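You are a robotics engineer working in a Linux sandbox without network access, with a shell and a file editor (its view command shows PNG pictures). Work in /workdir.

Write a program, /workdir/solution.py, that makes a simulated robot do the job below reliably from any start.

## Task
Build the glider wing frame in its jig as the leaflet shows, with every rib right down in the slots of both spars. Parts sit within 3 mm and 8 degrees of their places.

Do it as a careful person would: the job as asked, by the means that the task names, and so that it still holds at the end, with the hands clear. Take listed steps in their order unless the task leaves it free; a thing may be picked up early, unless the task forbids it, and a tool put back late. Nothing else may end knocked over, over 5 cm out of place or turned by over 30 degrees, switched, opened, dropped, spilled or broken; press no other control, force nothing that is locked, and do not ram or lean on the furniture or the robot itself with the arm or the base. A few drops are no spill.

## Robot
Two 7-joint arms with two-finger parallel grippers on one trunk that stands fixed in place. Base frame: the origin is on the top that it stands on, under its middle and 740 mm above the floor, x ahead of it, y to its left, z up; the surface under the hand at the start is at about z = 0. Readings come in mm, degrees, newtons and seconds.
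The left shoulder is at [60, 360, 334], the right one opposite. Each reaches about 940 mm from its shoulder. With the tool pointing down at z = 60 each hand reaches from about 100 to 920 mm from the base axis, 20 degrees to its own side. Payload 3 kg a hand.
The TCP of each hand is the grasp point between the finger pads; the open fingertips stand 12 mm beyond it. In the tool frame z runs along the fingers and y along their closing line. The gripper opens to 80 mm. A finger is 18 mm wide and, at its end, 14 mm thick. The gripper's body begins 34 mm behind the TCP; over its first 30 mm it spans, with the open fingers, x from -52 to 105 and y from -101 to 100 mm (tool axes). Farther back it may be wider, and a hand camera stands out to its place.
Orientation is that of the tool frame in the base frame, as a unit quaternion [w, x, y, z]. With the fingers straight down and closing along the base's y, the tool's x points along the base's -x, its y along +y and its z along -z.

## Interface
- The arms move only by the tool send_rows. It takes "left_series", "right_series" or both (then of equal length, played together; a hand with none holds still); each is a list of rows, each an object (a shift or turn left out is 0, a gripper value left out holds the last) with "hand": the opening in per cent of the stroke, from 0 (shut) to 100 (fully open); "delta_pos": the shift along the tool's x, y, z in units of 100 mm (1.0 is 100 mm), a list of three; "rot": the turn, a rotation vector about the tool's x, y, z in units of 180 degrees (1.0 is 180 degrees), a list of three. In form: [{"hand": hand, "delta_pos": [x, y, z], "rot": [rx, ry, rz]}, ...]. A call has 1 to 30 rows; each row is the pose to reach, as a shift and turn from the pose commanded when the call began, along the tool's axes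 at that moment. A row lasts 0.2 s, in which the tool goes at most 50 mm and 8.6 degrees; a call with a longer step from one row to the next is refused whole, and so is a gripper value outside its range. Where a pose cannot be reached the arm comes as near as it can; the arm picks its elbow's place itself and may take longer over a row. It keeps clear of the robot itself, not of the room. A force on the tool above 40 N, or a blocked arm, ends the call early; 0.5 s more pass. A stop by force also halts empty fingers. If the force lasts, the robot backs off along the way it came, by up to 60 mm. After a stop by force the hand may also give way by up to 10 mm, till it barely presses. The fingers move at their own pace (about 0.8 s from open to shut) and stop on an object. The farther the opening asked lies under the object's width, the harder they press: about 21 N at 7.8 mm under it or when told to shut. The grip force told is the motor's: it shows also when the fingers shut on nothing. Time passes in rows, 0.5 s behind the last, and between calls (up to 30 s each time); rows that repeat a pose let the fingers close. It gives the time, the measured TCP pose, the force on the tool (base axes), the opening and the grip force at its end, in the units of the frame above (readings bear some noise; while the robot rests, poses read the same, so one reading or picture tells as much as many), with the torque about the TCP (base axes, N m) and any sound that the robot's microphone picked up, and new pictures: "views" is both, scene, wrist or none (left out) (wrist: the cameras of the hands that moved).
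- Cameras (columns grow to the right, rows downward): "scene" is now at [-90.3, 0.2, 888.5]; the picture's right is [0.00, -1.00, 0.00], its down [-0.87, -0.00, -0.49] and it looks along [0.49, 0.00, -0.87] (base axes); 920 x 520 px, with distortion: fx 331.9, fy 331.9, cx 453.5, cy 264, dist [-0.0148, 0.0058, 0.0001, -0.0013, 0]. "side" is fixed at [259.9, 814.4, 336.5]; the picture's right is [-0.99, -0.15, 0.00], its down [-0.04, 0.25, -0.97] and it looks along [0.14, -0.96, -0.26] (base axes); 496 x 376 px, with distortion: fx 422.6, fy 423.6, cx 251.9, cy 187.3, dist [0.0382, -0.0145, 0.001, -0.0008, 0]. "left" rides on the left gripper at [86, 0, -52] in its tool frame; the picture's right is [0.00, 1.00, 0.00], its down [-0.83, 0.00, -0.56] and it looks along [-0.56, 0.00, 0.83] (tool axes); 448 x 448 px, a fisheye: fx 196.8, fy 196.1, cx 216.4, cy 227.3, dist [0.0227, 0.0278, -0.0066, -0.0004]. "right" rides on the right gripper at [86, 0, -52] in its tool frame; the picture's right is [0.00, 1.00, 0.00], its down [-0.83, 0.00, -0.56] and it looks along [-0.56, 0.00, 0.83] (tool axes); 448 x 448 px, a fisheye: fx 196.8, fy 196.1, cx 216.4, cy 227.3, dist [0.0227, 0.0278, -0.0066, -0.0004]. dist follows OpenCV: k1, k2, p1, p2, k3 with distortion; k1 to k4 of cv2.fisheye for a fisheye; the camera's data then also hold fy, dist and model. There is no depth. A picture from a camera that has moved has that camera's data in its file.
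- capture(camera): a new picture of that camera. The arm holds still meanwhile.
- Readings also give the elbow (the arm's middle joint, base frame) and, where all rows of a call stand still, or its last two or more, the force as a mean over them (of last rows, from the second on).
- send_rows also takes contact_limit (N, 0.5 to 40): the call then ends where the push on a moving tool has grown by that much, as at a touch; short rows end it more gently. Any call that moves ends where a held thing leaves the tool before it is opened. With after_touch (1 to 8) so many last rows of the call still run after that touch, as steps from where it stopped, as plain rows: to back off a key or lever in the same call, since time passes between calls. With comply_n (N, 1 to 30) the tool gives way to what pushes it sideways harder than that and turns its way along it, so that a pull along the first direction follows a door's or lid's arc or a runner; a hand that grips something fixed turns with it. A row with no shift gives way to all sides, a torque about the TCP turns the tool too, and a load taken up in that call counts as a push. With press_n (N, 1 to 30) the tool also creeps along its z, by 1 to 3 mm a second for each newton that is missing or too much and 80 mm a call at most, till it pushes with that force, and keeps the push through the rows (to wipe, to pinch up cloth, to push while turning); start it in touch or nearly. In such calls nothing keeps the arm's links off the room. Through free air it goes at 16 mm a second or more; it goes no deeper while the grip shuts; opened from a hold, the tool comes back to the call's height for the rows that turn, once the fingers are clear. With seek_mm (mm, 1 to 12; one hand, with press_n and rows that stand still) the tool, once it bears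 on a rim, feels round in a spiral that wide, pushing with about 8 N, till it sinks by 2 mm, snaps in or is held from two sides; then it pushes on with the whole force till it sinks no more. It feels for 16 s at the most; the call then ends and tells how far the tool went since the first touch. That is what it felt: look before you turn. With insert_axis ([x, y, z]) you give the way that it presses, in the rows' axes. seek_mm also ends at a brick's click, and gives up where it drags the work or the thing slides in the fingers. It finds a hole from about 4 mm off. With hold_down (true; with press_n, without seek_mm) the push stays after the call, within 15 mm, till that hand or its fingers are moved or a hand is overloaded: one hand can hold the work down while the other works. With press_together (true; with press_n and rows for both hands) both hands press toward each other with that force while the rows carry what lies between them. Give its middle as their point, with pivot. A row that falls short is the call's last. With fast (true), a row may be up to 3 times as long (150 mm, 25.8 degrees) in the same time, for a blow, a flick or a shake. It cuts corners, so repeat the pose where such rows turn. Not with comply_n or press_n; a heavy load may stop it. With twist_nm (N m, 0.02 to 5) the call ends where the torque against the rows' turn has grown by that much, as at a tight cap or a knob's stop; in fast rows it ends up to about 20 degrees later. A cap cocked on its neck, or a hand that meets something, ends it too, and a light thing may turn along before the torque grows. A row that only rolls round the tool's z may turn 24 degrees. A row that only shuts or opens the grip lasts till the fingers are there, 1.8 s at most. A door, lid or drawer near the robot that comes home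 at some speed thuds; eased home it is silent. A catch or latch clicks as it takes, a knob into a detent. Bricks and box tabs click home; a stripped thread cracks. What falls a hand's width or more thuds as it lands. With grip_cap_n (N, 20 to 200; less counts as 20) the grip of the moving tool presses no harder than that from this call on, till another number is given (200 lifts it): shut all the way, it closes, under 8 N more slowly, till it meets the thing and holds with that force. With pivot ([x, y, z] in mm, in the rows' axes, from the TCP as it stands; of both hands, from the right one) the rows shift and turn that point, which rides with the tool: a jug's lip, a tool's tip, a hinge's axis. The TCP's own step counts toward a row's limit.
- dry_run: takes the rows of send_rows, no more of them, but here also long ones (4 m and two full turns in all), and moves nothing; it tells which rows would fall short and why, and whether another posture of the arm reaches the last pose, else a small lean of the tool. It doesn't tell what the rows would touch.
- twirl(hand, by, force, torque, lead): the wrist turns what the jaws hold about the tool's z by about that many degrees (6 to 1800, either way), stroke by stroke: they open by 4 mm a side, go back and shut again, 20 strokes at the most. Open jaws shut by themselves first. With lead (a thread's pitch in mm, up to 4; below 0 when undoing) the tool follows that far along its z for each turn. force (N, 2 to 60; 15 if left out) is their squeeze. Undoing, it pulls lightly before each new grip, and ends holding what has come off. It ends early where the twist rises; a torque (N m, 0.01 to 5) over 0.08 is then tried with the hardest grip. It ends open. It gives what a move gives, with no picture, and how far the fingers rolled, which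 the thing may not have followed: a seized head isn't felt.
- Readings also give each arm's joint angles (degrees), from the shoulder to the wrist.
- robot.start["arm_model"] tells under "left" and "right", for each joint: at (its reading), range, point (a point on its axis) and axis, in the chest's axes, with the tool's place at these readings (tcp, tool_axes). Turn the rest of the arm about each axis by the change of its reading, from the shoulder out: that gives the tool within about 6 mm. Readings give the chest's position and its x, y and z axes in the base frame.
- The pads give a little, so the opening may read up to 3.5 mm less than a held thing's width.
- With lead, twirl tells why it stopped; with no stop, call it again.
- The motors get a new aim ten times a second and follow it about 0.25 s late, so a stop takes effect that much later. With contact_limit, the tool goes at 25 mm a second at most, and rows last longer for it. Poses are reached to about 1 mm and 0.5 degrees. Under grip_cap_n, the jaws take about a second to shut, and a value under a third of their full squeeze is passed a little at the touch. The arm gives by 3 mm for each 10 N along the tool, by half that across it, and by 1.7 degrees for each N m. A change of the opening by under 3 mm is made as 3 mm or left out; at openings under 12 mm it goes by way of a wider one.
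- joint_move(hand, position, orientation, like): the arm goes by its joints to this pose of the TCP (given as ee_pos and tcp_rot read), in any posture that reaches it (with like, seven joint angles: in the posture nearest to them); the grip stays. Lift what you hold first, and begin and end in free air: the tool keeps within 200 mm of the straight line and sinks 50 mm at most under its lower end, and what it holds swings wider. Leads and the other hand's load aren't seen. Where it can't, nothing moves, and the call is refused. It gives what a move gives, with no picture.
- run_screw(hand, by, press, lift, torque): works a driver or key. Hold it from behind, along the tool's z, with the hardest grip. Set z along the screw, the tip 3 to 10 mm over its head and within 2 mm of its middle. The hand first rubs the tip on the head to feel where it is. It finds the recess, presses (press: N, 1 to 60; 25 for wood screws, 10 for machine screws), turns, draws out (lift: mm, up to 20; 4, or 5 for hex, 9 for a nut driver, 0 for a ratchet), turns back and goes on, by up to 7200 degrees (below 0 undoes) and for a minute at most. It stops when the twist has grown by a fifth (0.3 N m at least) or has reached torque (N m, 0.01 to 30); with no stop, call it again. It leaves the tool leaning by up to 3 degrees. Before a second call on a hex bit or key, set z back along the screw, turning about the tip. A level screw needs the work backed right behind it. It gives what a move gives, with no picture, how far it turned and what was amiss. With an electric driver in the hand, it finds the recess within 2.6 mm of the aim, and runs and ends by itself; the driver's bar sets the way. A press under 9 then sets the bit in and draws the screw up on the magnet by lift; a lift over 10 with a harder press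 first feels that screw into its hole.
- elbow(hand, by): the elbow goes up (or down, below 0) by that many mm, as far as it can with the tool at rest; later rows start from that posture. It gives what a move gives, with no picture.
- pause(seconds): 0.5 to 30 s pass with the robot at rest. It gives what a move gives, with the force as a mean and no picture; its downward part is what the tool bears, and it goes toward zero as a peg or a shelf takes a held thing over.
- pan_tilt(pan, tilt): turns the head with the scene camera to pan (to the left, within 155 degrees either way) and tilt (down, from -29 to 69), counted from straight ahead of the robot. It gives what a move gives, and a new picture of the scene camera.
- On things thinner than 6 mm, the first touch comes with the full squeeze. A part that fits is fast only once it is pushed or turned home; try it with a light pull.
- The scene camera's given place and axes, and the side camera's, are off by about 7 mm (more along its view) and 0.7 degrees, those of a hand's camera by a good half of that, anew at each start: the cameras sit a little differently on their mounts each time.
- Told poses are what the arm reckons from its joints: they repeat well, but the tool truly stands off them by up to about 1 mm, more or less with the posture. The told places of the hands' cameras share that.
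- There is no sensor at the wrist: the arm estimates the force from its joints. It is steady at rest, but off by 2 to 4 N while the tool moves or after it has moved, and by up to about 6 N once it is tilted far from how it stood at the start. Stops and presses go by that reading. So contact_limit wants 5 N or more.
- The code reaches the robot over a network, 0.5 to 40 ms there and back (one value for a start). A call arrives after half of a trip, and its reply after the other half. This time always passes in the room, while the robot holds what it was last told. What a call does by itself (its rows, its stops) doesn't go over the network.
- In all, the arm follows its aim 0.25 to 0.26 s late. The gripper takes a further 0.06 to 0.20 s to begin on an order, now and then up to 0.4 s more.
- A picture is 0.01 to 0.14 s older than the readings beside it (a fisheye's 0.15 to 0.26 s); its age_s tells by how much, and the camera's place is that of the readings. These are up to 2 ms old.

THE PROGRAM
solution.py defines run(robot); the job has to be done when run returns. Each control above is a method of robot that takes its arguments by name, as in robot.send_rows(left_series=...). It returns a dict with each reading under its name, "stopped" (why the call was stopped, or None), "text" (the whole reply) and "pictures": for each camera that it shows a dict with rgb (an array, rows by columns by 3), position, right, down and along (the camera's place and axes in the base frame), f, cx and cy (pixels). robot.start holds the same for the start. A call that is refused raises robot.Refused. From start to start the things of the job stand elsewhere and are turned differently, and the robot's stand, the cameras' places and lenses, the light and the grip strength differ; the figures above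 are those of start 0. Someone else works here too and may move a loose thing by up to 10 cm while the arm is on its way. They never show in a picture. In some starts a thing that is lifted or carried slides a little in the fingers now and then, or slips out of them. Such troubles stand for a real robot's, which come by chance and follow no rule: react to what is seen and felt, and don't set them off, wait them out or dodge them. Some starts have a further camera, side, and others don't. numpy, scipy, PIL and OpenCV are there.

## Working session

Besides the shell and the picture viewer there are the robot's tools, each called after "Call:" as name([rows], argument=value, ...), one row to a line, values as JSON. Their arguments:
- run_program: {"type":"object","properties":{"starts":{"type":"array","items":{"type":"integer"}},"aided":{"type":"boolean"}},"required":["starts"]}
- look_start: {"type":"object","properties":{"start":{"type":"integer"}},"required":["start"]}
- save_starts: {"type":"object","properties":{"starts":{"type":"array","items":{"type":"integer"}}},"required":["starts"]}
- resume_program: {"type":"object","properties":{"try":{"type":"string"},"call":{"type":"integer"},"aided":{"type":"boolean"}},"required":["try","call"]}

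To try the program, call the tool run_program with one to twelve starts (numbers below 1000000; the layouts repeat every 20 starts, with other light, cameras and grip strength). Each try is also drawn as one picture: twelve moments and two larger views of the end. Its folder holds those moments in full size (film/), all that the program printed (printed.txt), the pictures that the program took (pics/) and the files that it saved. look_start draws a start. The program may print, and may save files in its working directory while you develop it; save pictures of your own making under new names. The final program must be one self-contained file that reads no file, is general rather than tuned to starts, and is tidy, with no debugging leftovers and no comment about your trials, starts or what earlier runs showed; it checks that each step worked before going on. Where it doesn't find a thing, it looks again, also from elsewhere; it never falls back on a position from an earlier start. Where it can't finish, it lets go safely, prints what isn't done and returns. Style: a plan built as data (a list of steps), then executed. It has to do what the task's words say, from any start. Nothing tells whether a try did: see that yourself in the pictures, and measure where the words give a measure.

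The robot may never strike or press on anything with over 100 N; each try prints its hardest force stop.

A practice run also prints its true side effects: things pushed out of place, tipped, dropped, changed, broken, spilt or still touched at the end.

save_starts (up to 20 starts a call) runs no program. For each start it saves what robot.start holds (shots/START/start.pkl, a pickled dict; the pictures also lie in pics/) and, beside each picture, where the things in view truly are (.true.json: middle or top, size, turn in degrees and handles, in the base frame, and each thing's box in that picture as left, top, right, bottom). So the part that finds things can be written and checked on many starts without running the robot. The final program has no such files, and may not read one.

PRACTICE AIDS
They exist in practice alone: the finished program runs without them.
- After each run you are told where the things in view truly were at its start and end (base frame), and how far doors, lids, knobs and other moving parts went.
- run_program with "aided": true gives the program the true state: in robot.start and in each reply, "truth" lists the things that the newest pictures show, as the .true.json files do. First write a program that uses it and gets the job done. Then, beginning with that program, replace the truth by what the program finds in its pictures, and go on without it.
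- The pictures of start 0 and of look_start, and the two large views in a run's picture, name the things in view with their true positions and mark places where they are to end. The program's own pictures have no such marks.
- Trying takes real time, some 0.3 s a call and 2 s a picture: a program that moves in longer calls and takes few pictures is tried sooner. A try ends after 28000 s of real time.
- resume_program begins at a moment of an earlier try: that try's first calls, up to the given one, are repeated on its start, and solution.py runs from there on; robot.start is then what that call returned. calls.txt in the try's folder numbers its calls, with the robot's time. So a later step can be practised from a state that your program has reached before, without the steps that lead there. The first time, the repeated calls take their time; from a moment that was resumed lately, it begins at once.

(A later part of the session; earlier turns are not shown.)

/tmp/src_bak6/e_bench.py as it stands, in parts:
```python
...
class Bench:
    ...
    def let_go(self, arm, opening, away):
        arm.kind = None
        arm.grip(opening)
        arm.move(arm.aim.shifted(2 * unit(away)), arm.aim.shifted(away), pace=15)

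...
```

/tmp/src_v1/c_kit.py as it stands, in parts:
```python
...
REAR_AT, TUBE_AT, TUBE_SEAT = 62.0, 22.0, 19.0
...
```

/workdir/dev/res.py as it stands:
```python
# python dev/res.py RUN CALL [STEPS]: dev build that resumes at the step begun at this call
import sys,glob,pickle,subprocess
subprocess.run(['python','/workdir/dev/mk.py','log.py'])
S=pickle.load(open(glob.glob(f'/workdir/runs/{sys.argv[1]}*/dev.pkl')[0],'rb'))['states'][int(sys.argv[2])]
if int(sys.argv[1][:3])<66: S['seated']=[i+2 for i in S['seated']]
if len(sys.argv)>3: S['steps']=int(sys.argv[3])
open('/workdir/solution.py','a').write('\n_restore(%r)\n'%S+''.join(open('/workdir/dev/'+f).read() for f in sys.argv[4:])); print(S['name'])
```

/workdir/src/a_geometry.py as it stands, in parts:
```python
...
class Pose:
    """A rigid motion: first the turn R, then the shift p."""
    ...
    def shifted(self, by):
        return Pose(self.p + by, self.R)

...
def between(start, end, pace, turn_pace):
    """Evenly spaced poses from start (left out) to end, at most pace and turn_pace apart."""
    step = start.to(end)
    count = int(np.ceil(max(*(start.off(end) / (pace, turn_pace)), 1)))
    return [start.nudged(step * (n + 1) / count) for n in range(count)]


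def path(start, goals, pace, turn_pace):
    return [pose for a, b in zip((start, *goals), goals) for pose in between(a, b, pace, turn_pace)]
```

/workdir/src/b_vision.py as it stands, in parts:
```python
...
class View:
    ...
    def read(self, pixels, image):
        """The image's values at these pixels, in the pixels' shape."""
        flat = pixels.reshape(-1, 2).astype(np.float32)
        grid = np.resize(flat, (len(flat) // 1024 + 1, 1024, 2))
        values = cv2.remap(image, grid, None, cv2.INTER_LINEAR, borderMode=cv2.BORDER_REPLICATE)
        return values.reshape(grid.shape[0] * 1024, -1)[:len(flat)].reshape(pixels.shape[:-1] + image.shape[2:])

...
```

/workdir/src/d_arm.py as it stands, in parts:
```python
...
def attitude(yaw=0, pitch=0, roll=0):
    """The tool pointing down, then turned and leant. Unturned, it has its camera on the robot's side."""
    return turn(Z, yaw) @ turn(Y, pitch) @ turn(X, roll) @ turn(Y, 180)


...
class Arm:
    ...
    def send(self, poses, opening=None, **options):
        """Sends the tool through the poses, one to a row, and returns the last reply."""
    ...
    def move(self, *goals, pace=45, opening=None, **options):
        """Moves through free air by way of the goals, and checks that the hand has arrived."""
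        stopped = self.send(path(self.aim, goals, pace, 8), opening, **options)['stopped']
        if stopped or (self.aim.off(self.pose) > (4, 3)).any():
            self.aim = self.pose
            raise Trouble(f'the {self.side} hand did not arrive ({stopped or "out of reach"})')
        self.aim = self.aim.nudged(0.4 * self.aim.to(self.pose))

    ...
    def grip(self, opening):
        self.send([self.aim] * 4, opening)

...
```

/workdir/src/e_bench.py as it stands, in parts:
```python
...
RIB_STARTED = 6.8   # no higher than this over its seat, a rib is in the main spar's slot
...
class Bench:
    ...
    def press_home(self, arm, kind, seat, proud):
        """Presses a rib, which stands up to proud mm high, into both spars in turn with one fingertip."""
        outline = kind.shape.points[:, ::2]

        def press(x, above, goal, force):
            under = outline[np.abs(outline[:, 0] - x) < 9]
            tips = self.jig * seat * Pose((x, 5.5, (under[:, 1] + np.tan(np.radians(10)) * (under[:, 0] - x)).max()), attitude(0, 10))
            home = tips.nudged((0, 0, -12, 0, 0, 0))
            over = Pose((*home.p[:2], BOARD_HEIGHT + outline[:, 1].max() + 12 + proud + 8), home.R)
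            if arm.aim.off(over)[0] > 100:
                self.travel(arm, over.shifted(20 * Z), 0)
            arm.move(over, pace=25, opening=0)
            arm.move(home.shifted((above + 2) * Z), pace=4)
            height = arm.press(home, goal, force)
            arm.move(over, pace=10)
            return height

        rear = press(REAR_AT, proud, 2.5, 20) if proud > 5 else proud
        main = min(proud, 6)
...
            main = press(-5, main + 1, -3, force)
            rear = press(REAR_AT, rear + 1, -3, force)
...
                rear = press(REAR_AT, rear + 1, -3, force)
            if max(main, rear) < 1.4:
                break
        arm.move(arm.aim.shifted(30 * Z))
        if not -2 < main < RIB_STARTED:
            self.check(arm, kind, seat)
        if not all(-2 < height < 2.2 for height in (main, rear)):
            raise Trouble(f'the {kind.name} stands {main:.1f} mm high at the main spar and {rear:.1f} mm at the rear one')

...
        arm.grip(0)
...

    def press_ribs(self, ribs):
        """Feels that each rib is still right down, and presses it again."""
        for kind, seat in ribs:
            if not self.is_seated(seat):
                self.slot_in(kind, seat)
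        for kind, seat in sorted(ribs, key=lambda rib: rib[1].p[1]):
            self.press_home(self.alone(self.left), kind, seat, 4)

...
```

```bash
cd /workdir && cut -c1-220 runs/073_start76/log.txt
```

```text
   0.0 STEP every rib right down call 0 cpu 1
 966.2    !! moved main spar [255.0, -55.0, 20.0] -90.0 -> [255.0, -55.0, 23.0] -90.0 2
 966.2    !! moved wing rib [291.0, 35.0, 24.0] -90.0 -> [291.0, 35.0, 28.0] -90.0 3
 966.2    !! moved wing rib [287.0, 95.0, 23.0] -90.0 -> [287.0, 95.0, 30.0] -90.0 2
 973.0    !! moved wing rib [287.0, 95.0, 30.0] -90.0 -> [287.0, 94.0, 25.0] -90.0 1
 973.0     press 251,-199 -> 0.4 | 5.0/1 2.6/3 0.9/6 0.6/11 0.5/18 0.4/19 0.4/21 2.0/0 | xy [ 0.73 -0.37]
 973.7    !! moved main spar [255.0, -55.0, 23.0] -90.0 -> [255.0, -55.0, 20.0] -90.0 1
 973.7    !! moved wing rib [294.0, -25.0, 29.0] -90.0 -> [295.0, -25.0, 26.0] -90.0 2
 978.8    !! moved wing rib [291.0, 35.0, 28.0] -90.0 -> [291.0, 35.0, 25.0] -90.0 1
 981.4    !! moved main spar [255.0, -55.0, 20.0] -90.0 -> [255.0, -56.0, 23.0] -90.0 2
 981.4    !! moved wing rib [291.0, 35.0, 25.0] -90.0 -> [291.0, 35.0, 28.0] -90.0 2
 981.4    !! moved wing rib [287.0, 94.0, 25.0] -90.0 -> [287.0, 94.0, 30.0] -90.0 2
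 986.9    !! moved wing rib [291.0, 35.0, 28.0] -90.0 -> [291.0, 35.0, 25.0] -90.0 1
 986.9    !! moved wing rib [287.0, 94.0, 30.0] -90.0 -> [287.0, 95.0, 23.0] -90.0 0
 986.9     press 318,-200 -> 0.0 | 4.8/-1 2.1/-0 0.9/3 0.2/10 0.1/15 0.1/20 0.0/22 2.2/-1 | xy [ 0.53 -0.56]
 987.8    !! moved main spar [255.0, -56.0, 23.0] -90.0 -> [255.0, -55.0, 20.0] -90.0 1
1000.0     press 252,-139 -> 2.0 | 3.7/0 2.4/6 2.3/11 2.1/18 2.1/20 2.0/24 4.0/0 | xy [-0.35 -0.36]
1009.8     press 319,-140 -> 5.9 | 6.2/6 6.1/11 5.9/18 5.9/20 7.3/-1 | xy [ 0.05 -0.16]
1022.4     press 252,-139 -> 1.8 | 2.5/2 2.2/10 2.2/14 2.0/20 1.9/27 1.8/28 3.0/-1 | xy [ 0.25 -0.06]
1035.0     press 319,-140 -> 5.6 | 6.4/1 6.1/7 5.9/14 5.7/20 5.6/28 5.6/30 7.2/-0 | xy [ 0.25 -0.06]
1038.7    !! moved wing rib [287.0, -205.0, 23.0] -90.0 -> [286.0, -205.0, 26.0] -90.0 2
1048.5     press 319,-140 -> 5.6 | 6.1/0 6.0/6 5.8/14 5.7/20 5.6/25 5.6/28 7.2/-6 | xy [ 0.45 -1.26]
1061.1     press 252,-139 -> 1.7 | 2.5/2 2.3/10 2.2/16 2.1/22 1.8/28 1.7/33 2.9/-0 | xy [ 0.75 -0.06]
1075.3     press 319,-140 -> 5.6 | 6.7/1 6.3/7 6.0/15 5.9/18 5.8/25 5.7/32 5.6/34 7.0/1 | xy [ 0.35 -0.56]
1092.0     press 319,-140 -> 5.5 | 6.0/-0 5.8/7 5.7/11 5.6/18 5.5/25 5.6/32 5.6/34 7.6/-4 | xy [ 0.75 -1.56]
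1093.8 TROUBLE the white rib stands 1.7 mm high at the main spar and 5.5 mm at the rear one
1098.8   stock carbon tube [(446.0, -55.0, -90), (479.0, 347.0, -3), (467.0, -460.0, 2), (437.0, -241.0, 84)]
1098.8   stock servo saddle [(437.0, -259.0, -6), (758.0, -343.0, -88), (482.0, -160.0, -80), (488.0, 62.0, -39)]
1098.8 STEP every rib right down call 108 cpu 2
1108.9    !! moved wing rib [287.0, 95.0, 23.0] -90.0 -> [287.0, 95.0, 29.0] -90.0 2
1115.7    !! moved wing rib [294.0, -85.0, 29.0] -90.0 -> [295.0, -85.0, 26.0] -90.0 1
1115.7    !! moved wing rib [287.0, 95.0, 29.0] -90.0 -> [287.0, 95.0, 23.0] -90.0 0
1115.7     press 251,-199 -> 0.1 | 3.7/0 1.7/2 0.9/6 0.4/10 0.1/17 0.1/20 2.6/0 | xy [ 1.13 -0.47]
1122.8    !! moved wing rib [287.0, 95.0, 23.0] -90.0 -> [287.0, 95.0, 28.0] -90.0 1
1128.0    !! moved wing rib [287.0, 95.0, 28.0] -90.0 -> [287.0, 95.0, 23.0] -90.0 1
1128.0     press 318,-200 -> -0.2 | 4.7/0 1.6/2 0.2/5 0.0/12 -0.1/16 -0.2/20 1.2/1 | xy [ 0.23 -0.06]
1139.6     press 252,-139 -> 2.3 | 4.5/-0 2.7/2 2.5/9 2.4/16 2.3/20 3.6/-1 | xy [-0.15 -0.26]
1149.6     press 319,-140 -> 5.7 | 6.2/4 6.0/11 5.8/17 5.7/21 7.4/-0 | xy [ 0.55 -0.46]
1162.2     press 252,-139 -> 1.8 | 2.6/-0 2.4/6 2.2/14 2.1/20 1.9/27 1.8/29 3.2/-1 | xy [0.25 0.04]
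1176.1     press 319,-140 -> 5.4 | 6.6/3 6.4/7 6.2/13 6.1/20 5.5/26 5.4/28 5.4/30 7.2/0 | xy [ 0.75 -0.16]
1191.0     press 319,-140 -> 5.4 | 5.9/-3 5.7/4 5.6/11 5.5/17 5.4/25 5.4/26 5.5/29 7.1/-9 | xy [ 1.15 -0.96]
1204.9     press 252,-139 -> 1.7 | 2.5/2 2.3/9 2.2/14 2.1/20 1.8/27 1.8/31 1.7/34 3.1/-0 | xy [ 0.25 -0.16]
1219.0     press 319,-140 -> 5.5 | 6.3/3 5.9/10 5.8/17 5.7/23 5.6/30 5.6/32 5.5/33 7.1/1 | xy [ 0.15 -0.06]
1224.3    !! moved wing rib [286.0, -205.0, 23.0] -90.0 -> [286.0, -204.0, 26.0] -90.0 2
1233.6    ## call 208 stopped in row 4 (left hand): the force on the tool passed its limit at 42 N (the readings are from after the stop); the commanded pose is now the measured one []
1234.3     press 319,-140 -> 5.5 | 6.0/-2 5.8/6 5.7/12 5.6/18 5.5/25 5.5/29 6.0/-2 6.8/-8 | xy [ 1.15 -0.96]
1235.9 TROUBLE the white rib stands 1.7 mm high at the main spar and 5.5 mm at the rear one
1244.0   stock carbon tube [(449.0, -58.0, -90), (434.0, -253.0, 86), (434.0, 203.0, -82), (317.0, -406.0, -82)]
1244.0   stock servo saddle [(440.0, -262.0, 3), (488.0, 26.0, 53), (500.0, -148.0, -42), (758.0, -448.0, 87)]
1244.0 STEP every rib right down call 217 cpu 4
1256.3    !! moved wing rib [287.0, 95.0, 23.0] -90.0 -> [287.0, 95.0, 26.0] -90.0 2
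1264.4    !! moved wing rib [287.0, 95.0, 26.0] -90.0 -> [287.0, 95.0, 23.0] -90.0 0
1264.4     press 251,-199 -> 0.3 | 4.0/-1 1.4/0 0.8/4 0.5/9 0.4/16 0.4/20 0.3/21 2.4/-2 | xy [ 0.73 -0.27]
1271.5    !! moved wing rib [287.0, 95.0, 23.0] -90.0 -> [287.0, 95.0, 27.0] -90.0 1
1278.3    !! moved wing rib [287.0, 95.0, 27.0] -90.0 -> [287.0, 95.0, 23.0] -90.0 0
1278.3     press 318,-200 -> -0.3 | 3.7/-1 1.8/1 0.1/4 -0.1/10 -0.2/16 -0.2/18 -0.3/21 1.4/0 | xy [ 0.23 -0.46]
1291.4     press 252,-139 -> 2.2 | 3.6/-0 2.5/4 2.4/8 2.3/15 2.2/19 2.2/21 3.8/-1 | xy [ 0.35 -0.66]
1302.8     press 319,-140 -> 6.0 | 6.4/4 6.1/11 6.1/18 6.0/20 6.0/21 8.3/-0 | xy [0.15 0.04]
1315.4     press 252,-139 -> 1.8 | 2.6/-0 2.2/7 2.1/14 2.0/21 1.9/28 1.8/29 3.4/-1 | xy [ 0.05 -0.16]
1329.3     press 319,-140 -> 5.7 | 6.7/0 6.3/7 6.0/13 5.8/20 5.8/24 5.7/28 5.7/30 7.8/-1 | xy [0.65 0.04]
1342.9     press 319,-140 -> 5.7 | 6.3/-0 6.1/7 6.0/13 5.9/17 5.8/24 5.7/28 7.4/-6 | xy [ 0.65 -1.06]
1357.0     press 252,-139 -> 1.8 | 2.3/3 2.2/9 2.0/16 1.9/21 1.8/27 2.0/32 2.0/36 3.3/-1 | xy [0.35 0.04]
1361.3    !! moved wing rib [286.0, -205.0, 23.0] -90.0 -> [287.0, -204.0, 26.0] -90.0 1
1371.1     press 319,-140 -> 5.7 | 6.3/1 6.1/8 6.0/14 5.8/20 5.8/27 5.8/31 5.7/33 7.0/-0 | xy [ 0.15 -0.46]
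1387.7     press 319,-140 -> 5.3 | 6.2/-1 6.0/6 5.9/13 5.8/20 5.7/26 5.4/31 5.3/32 7.0/-6 | xy [ 1.05 -1.16]
1389.3 TROUBLE the white rib stands 1.8 mm high at the main spar and 5.3 mm at the rear one
1397.3   stock carbon tube [(449.0, -55.0, -90), (479.0, 347.0, -3), (434.0, -253.0, 86), (434.0, 212.0, -82)]
1397.3   stock servo saddle [(437.0, -259.0, -10), (500.0, -148.0, -39), (755.0, -340.0, 78), (488.0, 26.0, 48)]
1397.3 STEP every rib right down call 329 cpu 6
1410.0    !! moved wing rib [287.0, 95.0, 23.0] -90.0 -> [287.0, 95.0, 27.0] -90.0 1
1416.8    !! moved wing rib [287.0, 95.0, 27.0] -90.0 -> [287.0, 95.0, 23.0] -90.0 0
1416.8     press 251,-199 -> 0.2 | 4.2/-1 1.8/-1 0.5/2 0.4/10 0.3/15 0.2/19 0.2/21 2.0/-2 | xy [ 0.53 -0.47]
1423.9    !! moved wing rib [287.0, 95.0, 23.0] -90.0 -> [287.0, 95.0, 27.0] -90.0 1
1425.2    !! moved wing rib [291.0, 35.0, 25.0] -90.0 -> [291.0, 35.0, 28.0] -90.0 1
1430.7    !! moved wing rib [291.0, 35.0, 28.0] -90.0 -> [291.0, 35.0, 24.0] -90.0 1
1430.7    !! moved wing rib [287.0, 95.0, 27.0] -90.0 -> [287.0, 95.0, 23.0] -90.0 0
1430.7     press 318,-200 -> -0.2 | 4.4/0 1.8/-0 0.1/4 -0.1/11 -0.1/17 -0.2/17 -0.2/22 1.7/0 | xy [ 0.53 -0.36]
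1443.8     press 252,-139 -> 2.0 | 4.5/1 2.5/2 2.3/9 2.1/16 2.1/18 2.0/21 3.8/-0 | xy [-0.45 -0.16]
1453.5     press 319,-140 -> 5.8 | 6.1/5 5.9/12 5.8/16 5.8/20 7.7/-0 | xy [ 0.35 -0.66]
1465.9     press 252,-139 -> 1.9 | 2.7/0 2.4/8 2.2/15 2.1/22 2.0/26 1.9/28 3.8/0 | xy [-0.05  0.24]
1478.7     press 319,-140 -> 5.8 | 6.4/2 6.2/7 6.0/14 5.9/20 5.8/27 5.8/29 7.3/-0 | xy [ 0.25 -0.06]
1492.2     press 319,-140 -> 5.5 | 6.2/-0 6.0/6 5.9/13 5.7/19 5.7/24 5.5/29 7.2/-7 | xy [ 0.55 -1.26]
1504.8     press 252,-139 -> 1.8 | 2.5/2 2.3/9 2.2/14 2.1/21 1.8/27 1.8/32 3.1/-2 | xy [-0.35 -0.56]
1519.1     press 319,-140 -> 5.6 | 6.3/2 6.1/10 5.9/14 5.8/20 5.7/27 5.6/31 5.6/33 7.1/-0 | xy [ 0.45 -0.36]
1533.8    ## call 429 stopped in row 4 (left hand): the force on the tool passed its limit at 42 N (the readings are from after the stop); the commanded pose is now the measured one []
1534.5     press 319,-140 -> 5.6 | 6.2/-3 5.9/4 5.8/11 5.7/18 5.7/22 5.6/29 6.1/-4 6.9/-8 | xy [ 1.65 -1.66]
1536.1 TROUBLE the white rib stands 1.8 mm high at the main spar and 5.6 mm at the rear one
1544.0   stock carbon tube [(449.0, -55.0, -90), (479.0, 347.0, -3), (434.0, -268.0, 86), (434.0, 203.0, -82)]
1544.0   stock servo saddle [(434.0, -259.0, -21), (488.0, 26.0, 53), (500.0, -148.0, -42), (755.0, -457.0, -10)]
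1544.0 STEP every rib right down call 438 cpu 8
1557.7    !! moved wing rib [291.0, 35.0, 24.0] -90.0 -> [291.0, 35.0, 27.0] -90.0 1
1557.7    !! moved wing rib [287.0, 95.0, 23.0] -90.0 -> [287.0, 95.0, 26.0] -90.0 1
1564.5    !! moved wing rib [291.0, 35.0, 27.0] -90.0 -> [291.0, 35.0, 24.0] -90.0 1
1564.5    !! moved wing rib [287.0, 95.0, 26.0] -90.0 -> [287.0, 95.0, 23.0] -90.0 0
1564.5     press 251,-199 -> 0.1 | 4.1/0 1.6/2 0.4/7 0.3/11 0.2/18 0.2/19 0.1/23 2.4/0 | xy [ 0.63 -0.17]
1571.8    !! moved wing rib [291.0, 35.0, 24.0] -90.0 -> [291.0, 35.0, 27.0] -90.0 1
1571.8    !! moved wing rib [287.0, 95.0, 23.0] -90.0 -> [287.0, 95.0, 26.0] -90.0 1
1578.6    !! moved wing rib [291.0, 35.0, 27.0] -90.0 -> [291.0, 36.0, 24.0] -90.0 0
1578.6    !! moved wing rib [287.0, 95.0, 26.0] -90.0 -> [287.0, 95.0, 23.0] -90.0 0
1578.6     press 318,-200 -> -0.2 | 4.0/-1 1.4/-1 0.1/4 0.0/10 -0.1/16 -0.2/20 -0.2/21 1.0/0 | xy [ 0.43 -0.26]
1591.8     press 252,-139 -> 2.2 | 3.9/-0 2.6/3 2.5/10 2.4/16 2.3/20 2.2/22 4.6/-1 | xy [ 0.45 -0.46]
1603.1     press 319,-140 -> 6.0 | 6.5/3 6.2/10 6.1/16 6.0/20 6.0/22 8.5/-0 | xy [ 0.05 -0.46]
1615.7     press 252,-139 -> 1.9 | 2.5/0 2.2/7 2.1/14 2.0/20 2.0/27 1.9/29 3.8/-1 | xy [ 0.15 -0.76]
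1629.6     press 319,-140 -> 5.6 | 6.4/2 6.1/7 5.9/14 5.8/20 5.7/26 5.6/28 5.6/30 7.5/0 | xy [ 0.55 -0.46]
1643.2     press 319,-140 -> 5.4 | 5.9/-0 5.8/4 5.7/11 5.5/17 5.4/24 5.4/29 7.2/-5 | xy [ 0.95 -1.46]
1657.1     press 252,-139 -> 2.0 | 2.5/0 2.3/6 2.3/14 2.2/20 2.1/27 2.0/31 2.0/34 3.2/-0 | xy [-0.45 -0.46]
1671.8     press 319,-140 -> 5.6 | 6.4/3 6.1/9 6.0/13 5.9/20 5.7/26 5.7/30 5.6/32 7.0/-1 | xy [ 0.25 -0.46]
1688.5     press 319,-140 -> 5.6 | 6.1/-0 5.9/6 5.8/13 5.7/18 5.6/24 5.6/31 5.6/33 7.1/-7 | xy [ 0.75 -1.66]
1690.2 TROUBLE the white rib stands 2.0 mm high at the main spar and 5.6 mm at the rear one
1699.4   stock carbon tube [(446.0, -55.0, -90), (434.0, -268.0, 86), (467.0, -460.0, 2), (440.0, 140.0, -86)]
1699.4   stock servo saddle [(437.0, -259.0, -10), (488.0, 26.0, 53), (494.0, -148.0, 45), (764.0, -346.0, -9)]
1699.4 STEP every rib right down call 550 cpu 10
1718.4     press 251,-199 -> -0.0 | 4.3/1 1.2/1 0.3/4 0.1/11 -0.0/17 -0.0/21 1.3/0 | xy [ 0.43 -0.27]
1732.3     press 318,-200 -> -0.2 | 3.9/0 1.2/0 0.0/7 0.0/10 -0.1/16 -0.2/20 -0.2/22 0.9/0 | xy [ 0.53 -0.46]
1745.4     press 252,-139 -> 1.9 | 4.4/-0 2.4/1 2.2/8 2.0/15 1.9/20 1.9/22 3.5/-2 | xy [-0.15 -0.76]
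1756.8     press 319,-140 -> 5.7 | 6.2/5 6.0/12 5.8/18 5.8/20 5.7/22 7.2/-1 | xy [ 0.05 -0.26]
1769.5     press 252,-139 -> 1.9 | 2.5/0 2.4/7 2.2/14 2.1/21 2.0/25 1.9/30 3.2/0 | xy [ 0.45 -0.36]
1783.4     press 319,-140 -> 5.7 | 6.5/2 6.2/9 6.0/16 6.0/20 5.8/27 5.7/28 5.7/30 6.8/-1 | xy [ 0.55 -0.16]
1797.0     press 319,-140 -> 5.6 | 6.1/-0 6.0/7 5.8/13 5.7/17 5.6/24 5.6/28 7.3/-6 | xy [ 0.75 -1.26]
1809.5     press 252,-139 -> 1.8 | 2.5/4 2.3/10 2.2/17 2.1/21 1.8/29 1.8/33 3.4/-0 | xy [-0.15 -0.26]
1823.8     press 319,-140 -> 5.4 | 6.2/1 5.9/9 5.8/13 5.6/20 5.5/26 5.4/30 5.4/34 7.2/-1 | xy [ 0.45 -0.26]
1839.2    ## call 652 stopped in row 2 (left hand): the force on the tool passed its limit at 42 N (the readings are from after the stop); the commanded pose is now the measured one []
1839.9     press 319,-140 -> 5.6 | 6.1/-2 5.9/6 5.8/13 5.7/16 5.7/23 5.6/29 5.6/32 6.1/-3 6.4/-7 | xy [ 0.95 -1.56]
1841.5 TROUBLE the white rib stands 1.8 mm high at the main spar and 5.6 mm at the rear one
1850.9   stock carbon tube [(449.0, -52.0, -90), (476.0, 347.0, -3), (434.0, -268.0, 86), (440.0, 131.0, -86)]
1850.9   stock servo saddle [(440.0, -262.0, -6), (488.0, 23.0, 50), (497.0, -148.0, -40), (770.0, -334.0, 3)]
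1850.9 STEP every rib right down call 661 cpu 11
1868.6     press 251,-199 -> -0.0 | 4.1/-0 1.0/1 0.2/7 0.1/11 -0.0/17 -0.0/22 1.6/1 | xy [ 0.63 -0.27]
1882.7     press 318,-200 -> 0.0 | 4.4/-0 1.6/-0 0.3/4 0.2/10 0.1/16 0.1/17 0.0/22 2.1/0 | xy [ 0.43 -0.46]
1894.3     press 252,-139 -> 1.9 | 4.1/1 2.2/6 2.1/10 2.0/17 1.9/21 3.3/1 | xy [ 0.15 -0.66]
1905.5     press 319,-140 -> 5.9 | 6.3/4 6.1/11 6.0/17 5.9/19 5.9/21 7.7/-1 | xy [ 0.35 -0.46]
1918.1     press 252,-139 -> 1.9 | 2.4/1 2.3/6 2.1/13 2.0/20 1.9/26 1.9/29 3.2/-0 | xy [ 0.25 -0.76]
1932.0     press 319,-140 -> 5.4 | 6.6/0 6.1/6 5.7/13 5.6/19 5.5/24 5.5/27 5.4/29 7.1/-0 | xy [ 0.35 -0.46]
1945.6     press 319,-140 -> 5.5 | 6.2/-2 6.0/4 5.9/11 5.8/17 5.7/21 5.5/28 7.2/-8 | xy [ 0.75 -1.56]
1958.2     press 252,-139 -> 1.9 | 2.6/3 2.4/8 2.2/16 2.1/22 2.0/26 1.9/33 3.3/1 | xy [-0.05 -0.26]
1973.8     press 319,-140 -> 5.7 | 6.3/2 6.0/9 6.1/15 5.9/22 5.8/28 5.8/30 5.7/32 5.7/34 7.2/-1 | xy [ 0.35 -0.36]
1990.5     press 319,-140 -> 5.4 | 6.2/-0 6.0/6 5.9/14 5.8/20 5.7/24 5.4/31 5.4/33 7.2/-5 | xy [ 1.05 -1.16]
1992.1 TROUBLE the white rib stands 1.9 mm high at the main spar and 5.4 mm at the rear one
2001.4   stock carbon tube [(449.0, -55.0, -90), (476.0, 347.0, -3), (434.0, -268.0, 86), (434.0, 212.0, -82)]
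2001.4   stock servo saddle [(434.0, -259.0, -18), (758.0, -346.0, 80), (497.0, -145.0, -48), (488.0, 26.0, 50)]
2001.4 STEP every rib right down call 771 cpu 14
2021.2     press 251,-199 -> 0.3 | 3.2/-1 1.1/-0 0.5/6 0.4/13 0.4/16 0.3/20 0.3/22 2.5/-2 | xy [ 0.33 -0.27]
2035.1     press 318,-200 -> 0.2 | 4.1/1 1.5/1 0.4/5 0.3/11 0.2/17 0.2/19 0.2/23 2.3/-0 | xy [ 0.03 -0.16]
2048.3     press 252,-139 -> 2.1 | 4.8/1 2.5/4 2.3/10 2.2/17 2.1/19 2.1/22 3.3/2 | xy [ 0.15 -0.16]
2059.6     press 319,-140 -> 5.7 | 6.2/4 5.9/11 5.8/17 5.7/19 5.7/21 7.2/0 | xy [ 0.35 -0.46]
2072.2     press 252,-139 -> 1.9 | 2.4/3 2.3/7 2.2/14 2.0/21 1.9/27 1.9/29 3.4/-1 | xy [ 0.55 -0.06]
2084.8     press 319,-140 -> 5.7 | 6.4/3 6.2/7 6.0/14 5.9/20 5.8/27 5.7/28 7.4/1 | xy [ 0.25 -0.36]
2099.6     press 319,-140 -> 5.4 | 6.4/-2 6.2/4 6.1/11 5.9/17 5.4/24 5.4/25 5.4/30 7.2/-9 | xy [ 0.35 -1.26]
2113.6     press 252,-139 -> 2.0 | 2.7/3 2.3/9 2.2/16 2.2/23 2.1/30 2.0/32 2.0/34 3.6/1 | xy [-0.45 -0.16]
2127.7     press 319,-140 -> 5.5 | 6.6/1 6.2/7 5.9/14 5.8/20 5.6/27 5.6/30 5.5/33 7.1/-0 | xy [ 0.15 -0.26]
2144.3     press 319,-140 -> 5.5 | 6.1/-0 5.9/4 5.7/12 5.6/18 5.6/24 5.5/31 5.5/33 7.3/-5 | xy [ 0.55 -1.26]
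2146.0 TROUBLE the white rib stands 2.0 mm high at the main spar and 5.5 mm at the rear one
2154.5   stock carbon tube [(449.0, -58.0, -90), (467.0, 347.0, -4), (434.0, -268.0, 86), (434.0, 206.0, -82)]
2154.5   stock servo saddle [(440.0, -262.0, -10), (497.0, -145.0, -48), (491.0, 23.0, -60), (758.0, -448.0, 87)]
2154.5 STEP every rib right down call 883 cpu 16
2173.9     press 251,-199 -> 0.3 | 4.0/-1 0.9/-0 0.5/6 0.4/10 0.3/16 0.3/20 2.4/-1 | xy [ 0.53 -0.27]
2187.8     press 318,-200 -> 0.1 | 4.5/1 1.6/1 0.3/6 0.3/12 0.2/17 0.1/19 0.1/23 2.6/0 | xy [-0.07 -0.36]
2200.9     press 252,-139 -> 1.9 | 4.3/-0 2.4/2 2.2/9 2.1/16 2.0/20 1.9/22 3.8/0 | xy [-0.25 -0.46]
2212.2     press 319,-140 -> 5.8 | 6.3/5 6.0/12 5.9/16 5.8/20 5.8/22 7.3/0 | xy [ 0.25 -0.26]
2224.8     press 252,-139 -> 1.8 | 2.6/1 2.3/9 2.2/13 2.1/20 1.9/27 1.8/28 3.2/0 | xy [ 0.45 -0.06]
2237.4     press 319,-140 -> 5.8 | 6.5/1 6.1/9 6.0/13 6.0/20 5.9/25 5.8/29 7.3/0 | xy [ 0.45 -0.56]
2250.9     press 319,-140 -> 5.6 | 6.1/0 6.0/7 5.8/14 5.7/20 5.6/26 5.6/28 7.2/-6 | xy [ 0.65 -0.86]
2263.5     press 252,-139 -> 2.0 | 2.5/3 2.4/10 2.3/18 2.1/25 2.1/28 2.0/33 3.2/-0 | xy [-0.25 -0.26]
2278.9     press 319,-140 -> 5.8 | 6.3/3 6.1/6 5.9/13 5.8/20 6.0/26 5.9/30 5.9/32 5.8/36 7.8/0 | xy [ 0.25 -0.36]
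2295.6     press 319,-140 -> 5.5 | 6.0/1 5.8/7 5.7/14 5.6/20 5.5/25 5.5/31 5.5/34 7.6/-5 | xy [ 0.85 -1.36]
2297.3 TROUBLE the white rib stands 2.0 mm high at the main spar and 5.5 mm at the rear one
2305.1   stock carbon tube [(446.0, -58.0, -90), (434.0, -268.0, 86), (440.0, 125.0, -86), (467.0, -460.0, 2)]
2305.1   stock servo saddle [(434.0, -259.0, -15), (488.0, 26.0, 53), (497.0, -148.0, 45), (755.0, -340.0, -88)]
2305.1 STEP every rib right down call 993 cpu 18
2325.8     press 251,-199 -> 0.3 | 4.4/0 1.6/1 0.5/5 0.4/12 0.3/18 0.3/19 0.3/22 2.6/1 | xy [ 0.33 -0.17]
2339.7     press 318,-200 -> -0.2 | 4.5/-1 1.2/-1 0.0/3 0.0/10 -0.1/15 -0.1/19 -0.2/20 1.4/-2 | xy [ 0.03 -0.36]
2353.1     press 252,-139 -> 2.3 | 3.4/-0 2.6/4 2.5/11 2.4/18 2.3/19 2.3/22 4.2/-0 | xy [-0.05 -0.36]
2364.3     press 319,-140 -> 5.9 | 6.4/4 6.2/12 6.0/18 5.9/20 5.9/21 7.4/-0 | xy [0.25 0.14]
2375.4     press 252,-139 -> 2.1 | 2.8/1 2.5/8 2.3/15 2.2/21 2.1/28 3.8/-1 | xy [ 0.05 -0.36]
2389.3     press 319,-140 -> 5.7 | 6.7/1 6.4/7 6.2/13 5.9/19 5.8/26 5.8/27 5.7/29 7.0/-1 | xy [ 0.15 -0.46]
2402.8     press 319,-140 -> 5.6 | 6.1/-2 6.0/4 5.8/11 5.7/17 5.7/22 5.6/28 7.1/-10 | xy [ 0.75 -1.56]
2416.8     press 252,-139 -> 2.0 | 2.7/1 2.4/8 2.3/14 2.2/21 2.1/28 2.0/30 2.0/32 3.5/-1 | xy [0.15 0.14]
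2431.1     press 319,-140 -> 5.7 | 6.3/4 6.1/8 6.0/15 5.8/22 5.8/28 5.8/29 5.7/34 7.7/-2 | xy [ 0.45 -0.26]
2447.7     press 319,-140 -> 5.5 | 6.0/-0 5.9/5 5.7/12 5.6/18 5.5/24 5.5/31 5.5/33 7.9/-5 | xy [ 0.95 -1.16]
2449.4 TROUBLE the white rib stands 2.0 mm high at the main spar and 5.5 mm at the rear one
2458.8   stock carbon tube [(449.0, -55.0, -90), (434.0, -268.0, 86), (434.0, 203.0, -82), (314.0, 131.0, 87)]
2458.8   stock servo saddle [(440.0, -262.0, -6), (497.0, -145.0, -40), (488.0, 23.0, 50), (767.0, -334.0, 3)]
2458.8 STEP every rib right down call 1104 cpu 20
2477.9     press 251,-199 -> 0.3 | 4.1/-0 1.6/1 0.6/5 0.5/11 0.4/17 0.3/18 0.3/20 2.6/-1 | xy [ 0.33 -0.17]
2491.8     press 318,-200 -> 0.2 | 3.7/-0 1.7/-1 0.5/4 0.4/10 0.3/16 0.3/17 0.2/22 2.5/-2 | xy [ 0.03 -0.56]
2503.4     press 252,-139 -> 2.1 | 4.2/-0 2.6/3 2.3/9 2.2/16 2.1/20 3.3/0 | xy [-0.15 -0.46]
2514.7     press 319,-140 -> 5.9 | 6.2/4 6.1/11 6.0/17 5.9/19 5.9/21 8.5/-0 | xy [ 0.15 -0.46]
2527.3     press 252,-139 -> 1.7 | 2.7/1 2.2/7 2.0/14 1.9/21 1.8/24 1.7/30 3.4/-1 | xy [ 0.15 -0.56]
2539.9     press 319,-140 -> 5.6 | 6.4/2 6.1/8 5.9/14 5.7/21 5.6/26 5.6/28 7.1/1 | xy [ 0.15 -0.26]
2554.7     press 319,-140 -> 5.5 | 6.2/-2 6.0/4 5.9/11 5.7/18 5.6/22 5.6/28 5.5/30 7.3/-7 | xy [ 0.45 -1.56]
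2568.8     press 252,-139 -> 2.0 | 2.9/3 2.5/10 2.4/14 2.3/21 2.2/27 2.1/31 2.0/34 4.0/0 | xy [ 0.55 -0.36]
2582.9     press 319,-140 -> 5.7 | 6.6/2 6.2/8 6.1/14 6.0/20 5.9/27 5.8/30 5.7/32 7.3/0 | xy [ 0.25 -0.46]
2599.6     press 319,-140 -> 5.5 | 6.1/-1 6.0/7 5.8/12 5.8/17 5.7/24 5.6/30 5.5/32 7.2/-6 | xy [ 0.95 -1.36]
2601.3 TROUBLE the white rib stands 2.0 mm high at the main spar and 5.5 mm at the rear one
2609.3   stock carbon tube [(449.0, -52.0, -90), (476.0, 347.0, -3), (434.0, -268.0, 86), (434.0, 212.0, -82)]
2609.3   stock servo saddle [(437.0, -259.0, -10), (488.0, 23.0, 50), (497.0, -145.0, -40), (758.0, -340.0, 76)]
2609.3 STEP every rib right down call 1215 cpu 22
2626.9     press 251,-199 -> 0.2 | 4.3/-0 1.2/-1 0.5/4 0.4/10 0.3/16 0.2/20 2.2/-1 | xy [ 0.03 -0.47]
2640.8     press 318,-200 -> 0.2 | 4.6/1 2.0/0 0.4/4 0.3/10 0.2/16 0.2/18 0.2/20 2.5/-1 | xy [-0.17 -0.46]
2653.9     press 252,-139 -> 2.1 | 3.8/-1 2.6/5 2.4/11 2.3/16 2.2/20 2.1/22 3.8/-1 | xy [ 0.25 -0.36]
2665.2     press 319,-140 -> 6.0 | 6.4/5 6.2/11 6.0/18 6.0/19 6.0/21 8.4/-0 | xy [ 0.35 -0.16]
2677.9     press 252,-139 -> 2.1 | 2.8/1 2.4/7 2.3/14 2.2/20 2.1/26 2.1/30 3.4/-1 | xy [ 0.25 -0.26]
2691.8     press 319,-140 -> 5.8 | 6.8/-0 6.3/7 6.1/13 5.9/19 5.8/26 5.8/27 5.8/30 7.0/-1 | xy [ 0.05 -0.56]
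2706.7     press 319,-140 -> 5.7 | 6.2/-0 6.0/7 5.9/14 5.8/20 5.7/26 5.7/27 5.7/29 7.4/-7 | xy [ 0.55 -1.26]
2719.3     press 252,-139 -> 1.9 | 2.3/2 2.1/7 2.0/14 1.9/21 1.9/27 1.9/32 3.8/-1 | xy [-0.05 -0.36]
2733.4     press 319,-140 -> 5.7 | 6.5/2 6.2/8 6.0/15 5.9/21 5.8/28 5.7/29 5.7/34 7.3/-1 | xy [-0.05 -0.56]
2750.0     press 319,-140 -> 5.4 | 6.2/-0 6.0/7 5.9/13 5.8/18 5.7/24 5.4/31 5.4/32 7.4/-6 | xy [ 0.45 -1.36]
2751.7 TROUBLE the white rib stands 1.9 mm high at the main spar and 5.4 mm at the rear one
2751.7 END cpu 22
```

```bash
cd /workdir && python - <<'E'
p='src/e_bench.py'; s=open(p).read()
s=s.replace('''        """Presses a rib, which stands up to proud mm high, into both spars in turn with one fingertip.

        A tail that stays high rests beside its slot, and is swayed to either side under the fingertip till it drops in.
        """
''','''        """Presses a rib, which stands up to proud mm high, into both spars in turn with one fingertip."""
''')
s=s.replace("        def press(x, above, goal, force, sway=0):","        def press(x, above, goal, force):")
s=s.replace("""            if sway and height > 3:
                arm.send(path(arm.aim, [home.shifted(self.jig.R @ (0, y, height - 3)) for y in (0, sway, -sway, 0)], 1.5, 8))
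                height = arm.press(home, goal, force)
""","")
s=s.replace("""        for force, sway in ((20, 0), (28, 4), (32, 7)):
            main = press(-5, main + 1, -3, force)
            rear = press(REAR_AT, rear + 1, -3, force, sway)
            if max(main, rear) < 1.4:
                break
""","""        for force, aside in ((20, 0), (28, 1.5), (32, -1.5)):
            main = press(-5, main + 1, -3, force)
            rear = press(REAR_AT, rear + 1, -3, force)
            if main < RIB_STARTED and 4 < rear < 9:
                self.straighten(arm, seat, aside)
                rear = press(REAR_AT, rear + 1, -3, force)
            if max(main, rear) < 1.4:
                break
""")
s=s.replace('''    def press_ribs(self, ribs):''','''    def straighten(self, arm, seat, aside):
        """Takes a rib that rests on the rear spar beside its slot between the fingers, which brings it over the slot, and starts it there."""
        tool = self.jig * seat * Pose((REAR_AT, aside, 29), attitude())
        arm.move(tool.shifted(30 * Z), pace=15, opening=30)
        arm.move(tool, pace=8, contact_limit=12)
        arm.grip(0)
        arm.send(between(arm.aim, tool.shifted(-2.5 * Z), 1, 8))
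        arm.let_go(13, 30 * Z)

    def press_ribs(self, ribs):''')
open(p,'w').write(s)
E
echo "
ATTEMPTS = 1" > dev/o_once.py; python dev/res.py 069_start76 754 1 o_once.py
```

```text
1848 lines
every rib right down
```

Call:
resume_program(try="069_start76", call=754, aided=true)

```text
start 76: the program ran to its end; ended at 1158 s after 165 calls; force stops 0; side effects: none; picture: runs/074_start76/film.png
truly, at the start (base frame, mm): main spar middle [521.0, -55.0, 20.0], turned -90.0 degrees; rear spar middle [485.0, -55.0, 17.0], turned -90.0 degrees; wing rib middle [367.0, 290.0, 22.0], turned -90.0 degrees; wing rib middle [375.0, 245.0, 24.0], turned -90.0 degrees; wing rib middle [371.0, 200.0, 23.0], turned -90.0 degrees; wing rib middle [371.0, -310.0, 23.0], turned -90.0 degrees; wing rib middle [367.0, -355.0, 22.0], turned -90.0 degrees; wing rib middle [375.0, -400.0, 24.0], turned -90.0 degrees; carbon tube middle [449.0, -55.0, 14.0], turned -90.0 degrees; servo saddle middle [446.0, -261.0, 20.0], turned 1.0 degrees; leaflet middle [647.0, -55.0, 133.0], turned -90.0 degrees; balsa carton middle [500.0, 420.0, 30.0], turned 0.0 degrees; film carton middle [500.0, -530.0, 30.0], turned -180.0 degrees
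truly, at the end (base frame, mm): main spar middle [255.0, -55.0, 19.0], turned -90.0 degrees; rear spar middle [317.0, -55.0, 16.0], turned -90.0 degrees; wing rib middle [287.0, -205.0, 23.0], turned -90.0 degrees; wing rib middle [295.0, -85.0, 25.0], turned -90.0 degrees; wing rib middle [291.0, -145.0, 24.0], turned -90.0 degrees; wing rib middle [291.0, 35.0, 24.0], turned -90.0 degrees; wing rib middle [287.0, 95.0, 23.0], turned -90.0 degrees; wing rib middle [295.0, -25.0, 25.0], turned -90.0 degrees; carbon tube middle [449.0, -55.0, 14.0], turned -90.0 degrees; servo saddle middle [446.0, -261.0, 20.0], turned 1.0 degrees; film carton middle [500.0, -530.0, 30.0], turned -180.0 degrees; leaflet middle [647.0, -55.0, 133.0], turned -90.0 degrees; balsa carton middle [500.0, 420.0, 30.0], turned 0.0 degrees
The wing frame is built.
```

```bash
cd /workdir && grep -v moved $(ls -d runs/07*_start76 | tail -1)/log.txt | cut -c1-200 | head -40
```

```text
   0.0 STEP every rib right down call 0 cpu 1
 973.0     press 251,-199 -> 0.4 | 5.0/1 2.6/3 0.9/6 0.6/11 0.5/18 0.4/19 0.4/21 2.0/0 | xy [ 0.73 -0.37]
 986.9     press 318,-200 -> 0.0 | 4.8/-1 2.1/-0 0.9/3 0.2/10 0.1/15 0.1/20 0.0/22 2.2/-1 | xy [ 0.53 -0.56]
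1000.0     press 252,-139 -> 2.0 | 4.4/-0 2.4/3 2.3/10 2.1/16 2.1/18 2.0/23 4.0/-1 | xy [ 0.15 -0.26]
1011.3     press 319,-140 -> 5.9 | 6.3/4 6.1/11 5.9/18 5.9/20 5.9/22 7.6/-0 | xy [ 0.45 -0.16]
1034.9     press 319,-140 -> -0.1 | 5.8/0 3.2/0 0.5/3 0.3/11 0.2/17 -0.0/18 -0.1/21 1.4/-0 | xy [ 0.25 -0.16]
1048.8     press 252,-139 -> -0.1 | 2.9/0 0.2/4 0.1/8 0.1/16 -0.0/22 -0.1/27 -0.1/31 1.9/-0 | xy [0.35 0.04]
1061.8     press 319,-140 -> 0.1 | 0.4/-1 0.3/6 0.2/13 0.2/19 0.1/26 0.1/28 2.3/-1 | xy [ 0.35 -0.06]
1073.4     press 252,-79 -> 0.2 | 3.2/-0 0.6/-1 0.3/5 0.2/12 0.2/21 1.9/-1 | xy [ 0.07 -0.16]
1084.5     press 319,-80 -> 0.3 | 3.9/0 1.5/0 0.3/5 0.3/13 0.3/20 2.1/-1 | xy [ 0.27 -0.16]
1097.4     press 252,-19 -> -0.2 | 4.6/-1 1.5/-1 0.3/4 0.1/10 -0.0/19 -0.2/20 0.8/-1 | xy [0.79 0.14]
1109.8     press 319,-20 -> -0.2 | 4.3/-0 1.0/1 -0.1/7 -0.1/14 -0.1/20 -0.2/22 1.9/0 | xy [0.29 0.14]
1121.3     press 252,41 -> -0.0 | 3.9/-0 0.8/-1 0.5/6 0.1/16 -0.0/21 2.3/-1 | xy [ 0.4  -0.56]
1132.4     press 319,40 -> -0.2 | 4.1/0 1.7/1 -0.0/6 -0.1/16 -0.2/21 2.3/-1 | xy [ 0.31 -0.06]
1144.2     press 252,101 -> 0.1 | 4.2/0 1.2/-0 0.3/8 0.1/20 0.1/23 1.7/-0 | xy [ 0.42 -0.06]
1156.6     press 319,100 -> -0.2 | 4.4/-0 1.3/1 0.0/7 -0.1/17 -0.2/19 -0.2/23 2.0/-0 | xy [ 0.32 -0.16]
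1158.2 END cpu 1
```

```bash
cd /workdir && ls src dev && wc -l src/*.py && cat src/f_plan.py
```

```text
dev:
base.py
cal0.py
calibs.pkl
cc.py
colstat.py
core.py
dv.py
e20.py
e24.py
e28.py
fake.py
he0L.pkl
he0left.pkl
he0right.pkl
lib0.py
lib1.py
log.py
mk.py
o_76.py
o_76b.py
o_data.py
o_deep.py
o_drop.py
o_hand.py
o_jam.py
o_once.py
o_sad.py
o_slide.py
o_w_regrip.py
o_w_same.py
o_w_x.py
poses048.pkl
prof.py
prof2.py
res.py
t1.py
t10.py
t11.py
t12.py
t13.py
t14.py
t15.py
t16.py
t17.py
t18.py
t19.py
t2.py
t20.py
t21.py
t22.py
t23.py
t24.py
t25.py
t26.py
t27.py
t28.py
t29.py
t3.py
t30.py
t31.py
t32.py
t33.py
t34.py
t35.py
t36.py
t37.py
t38.py
t39.py
t4.py
t40.py
t41.py
t42.py
t43.py
t44.py
t45.py
t46.py
t47.py
t48.py
t49.py
t5.py
t50.py
t51.py
t52.py
t53.py
t54.py
t6.py
t7.py
t8.py
t9.py
t_find.py
t_sad.py
tr.py
viz.py
vz.py
x1.py
xp.py

src:
a_geometry.py
b_vision.py
c_kit.py
d_arm.py
e_bench.py
f_plan.py
  203 src/a_geometry.py
  347 src/b_vision.py
  212 src/c_kit.py
  175 src/d_arm.py
  727 src/e_bench.py
   54 src/f_plan.py
 1718 total
# ---------------------------------------------------------------- the job


def along_span(x, z):
    return Pose((x, 0, z), turn(Z, 90))


RIBS = [(kind, Pose(side * station * Y)) for kind, station in zip((ORANGE_RIB, WHITE_RIB, BLUE_RIB), STATIONS) for side in (-1, 1)]

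PLAN = [
    ('find the jig', Bench.find_jig, {}),
    ('draw the hands back', Bench.draw_back, {}),
    ('find the leaflet', Bench.find_leaflet, {}),
    ("feel the board's height with the left hand", Bench.feel_board, {'side': 'left'}),
    ("calibrate the left hand's camera", Bench.calibrate, {'side': 'left'}),
    ("feel the board's height with the right hand", Bench.feel_board, {'side': 'right'}),
    ("calibrate the right hand's camera", Bench.calibrate, {'side': 'right'}),
    ("calibrate the head's camera", Bench.calibrate_head, {}),
    ('measure where the leaflet stands', Bench.find_leaflet, {}),
    ('find the parts', Bench.take_stock, {}),
    ('rear spar into the jig', Bench.lay, {'kind': REAR_SPAR, 'seat': along_span(REAR_AT, 0), 'clear': 12}),
    ('main spar into the jig', Bench.lay, {'kind': MAIN_SPAR, 'seat': along_span(0, 0), 'clear': 12}),
    *[(f'{"left" if seat.p[1] > 0 else "right"} {kind.name} into both spars', Bench.slot_in, {'kind': kind, 'seat': seat})
      for kind, seat in RIBS],
    ('every rib right down', Bench.press_ribs, {'ribs': RIBS}),
    ('carbon tube into the notches', Bench.lay_tube, {'kind': TUBE, 'seat': along_span(TUBE_AT, TUBE_SEAT), 'clear': 14}),
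    ('servo saddle astride the rear spar', Bench.lay, {'kind': SADDLE, 'seat': along_span(REAR_AT, 0), 'clear': 25}),
    ('hands clear', Bench.hands_clear, {}),
]
ATTEMPTS = 12


def carry_out(bench, name, skill, arguments):
    """Does one step of the plan, if need be in several attempts. Tells whether it is done."""
    for attempt in range(ATTEMPTS):
        try:
            if attempt:
                bench.recover(attempt)
            skill(bench, **arguments)
            return True
        except (Trouble, ValueError, bench.robot.Refused) as trouble:
            print(f'{name}: {trouble}')
    return False


def run(robot):
    bench = Bench(robot)
    for number, step in enumerate(PLAN):
        if not carry_out(bench, *step):
            undone = PLAN[number:-1] if carry_out(bench, *PLAN[-1]) else PLAN[number:]
            if undone:
                print('Not done:', '; '.join(name for name, _, _ in undone))
                return
    print('The wing frame is built.')
```

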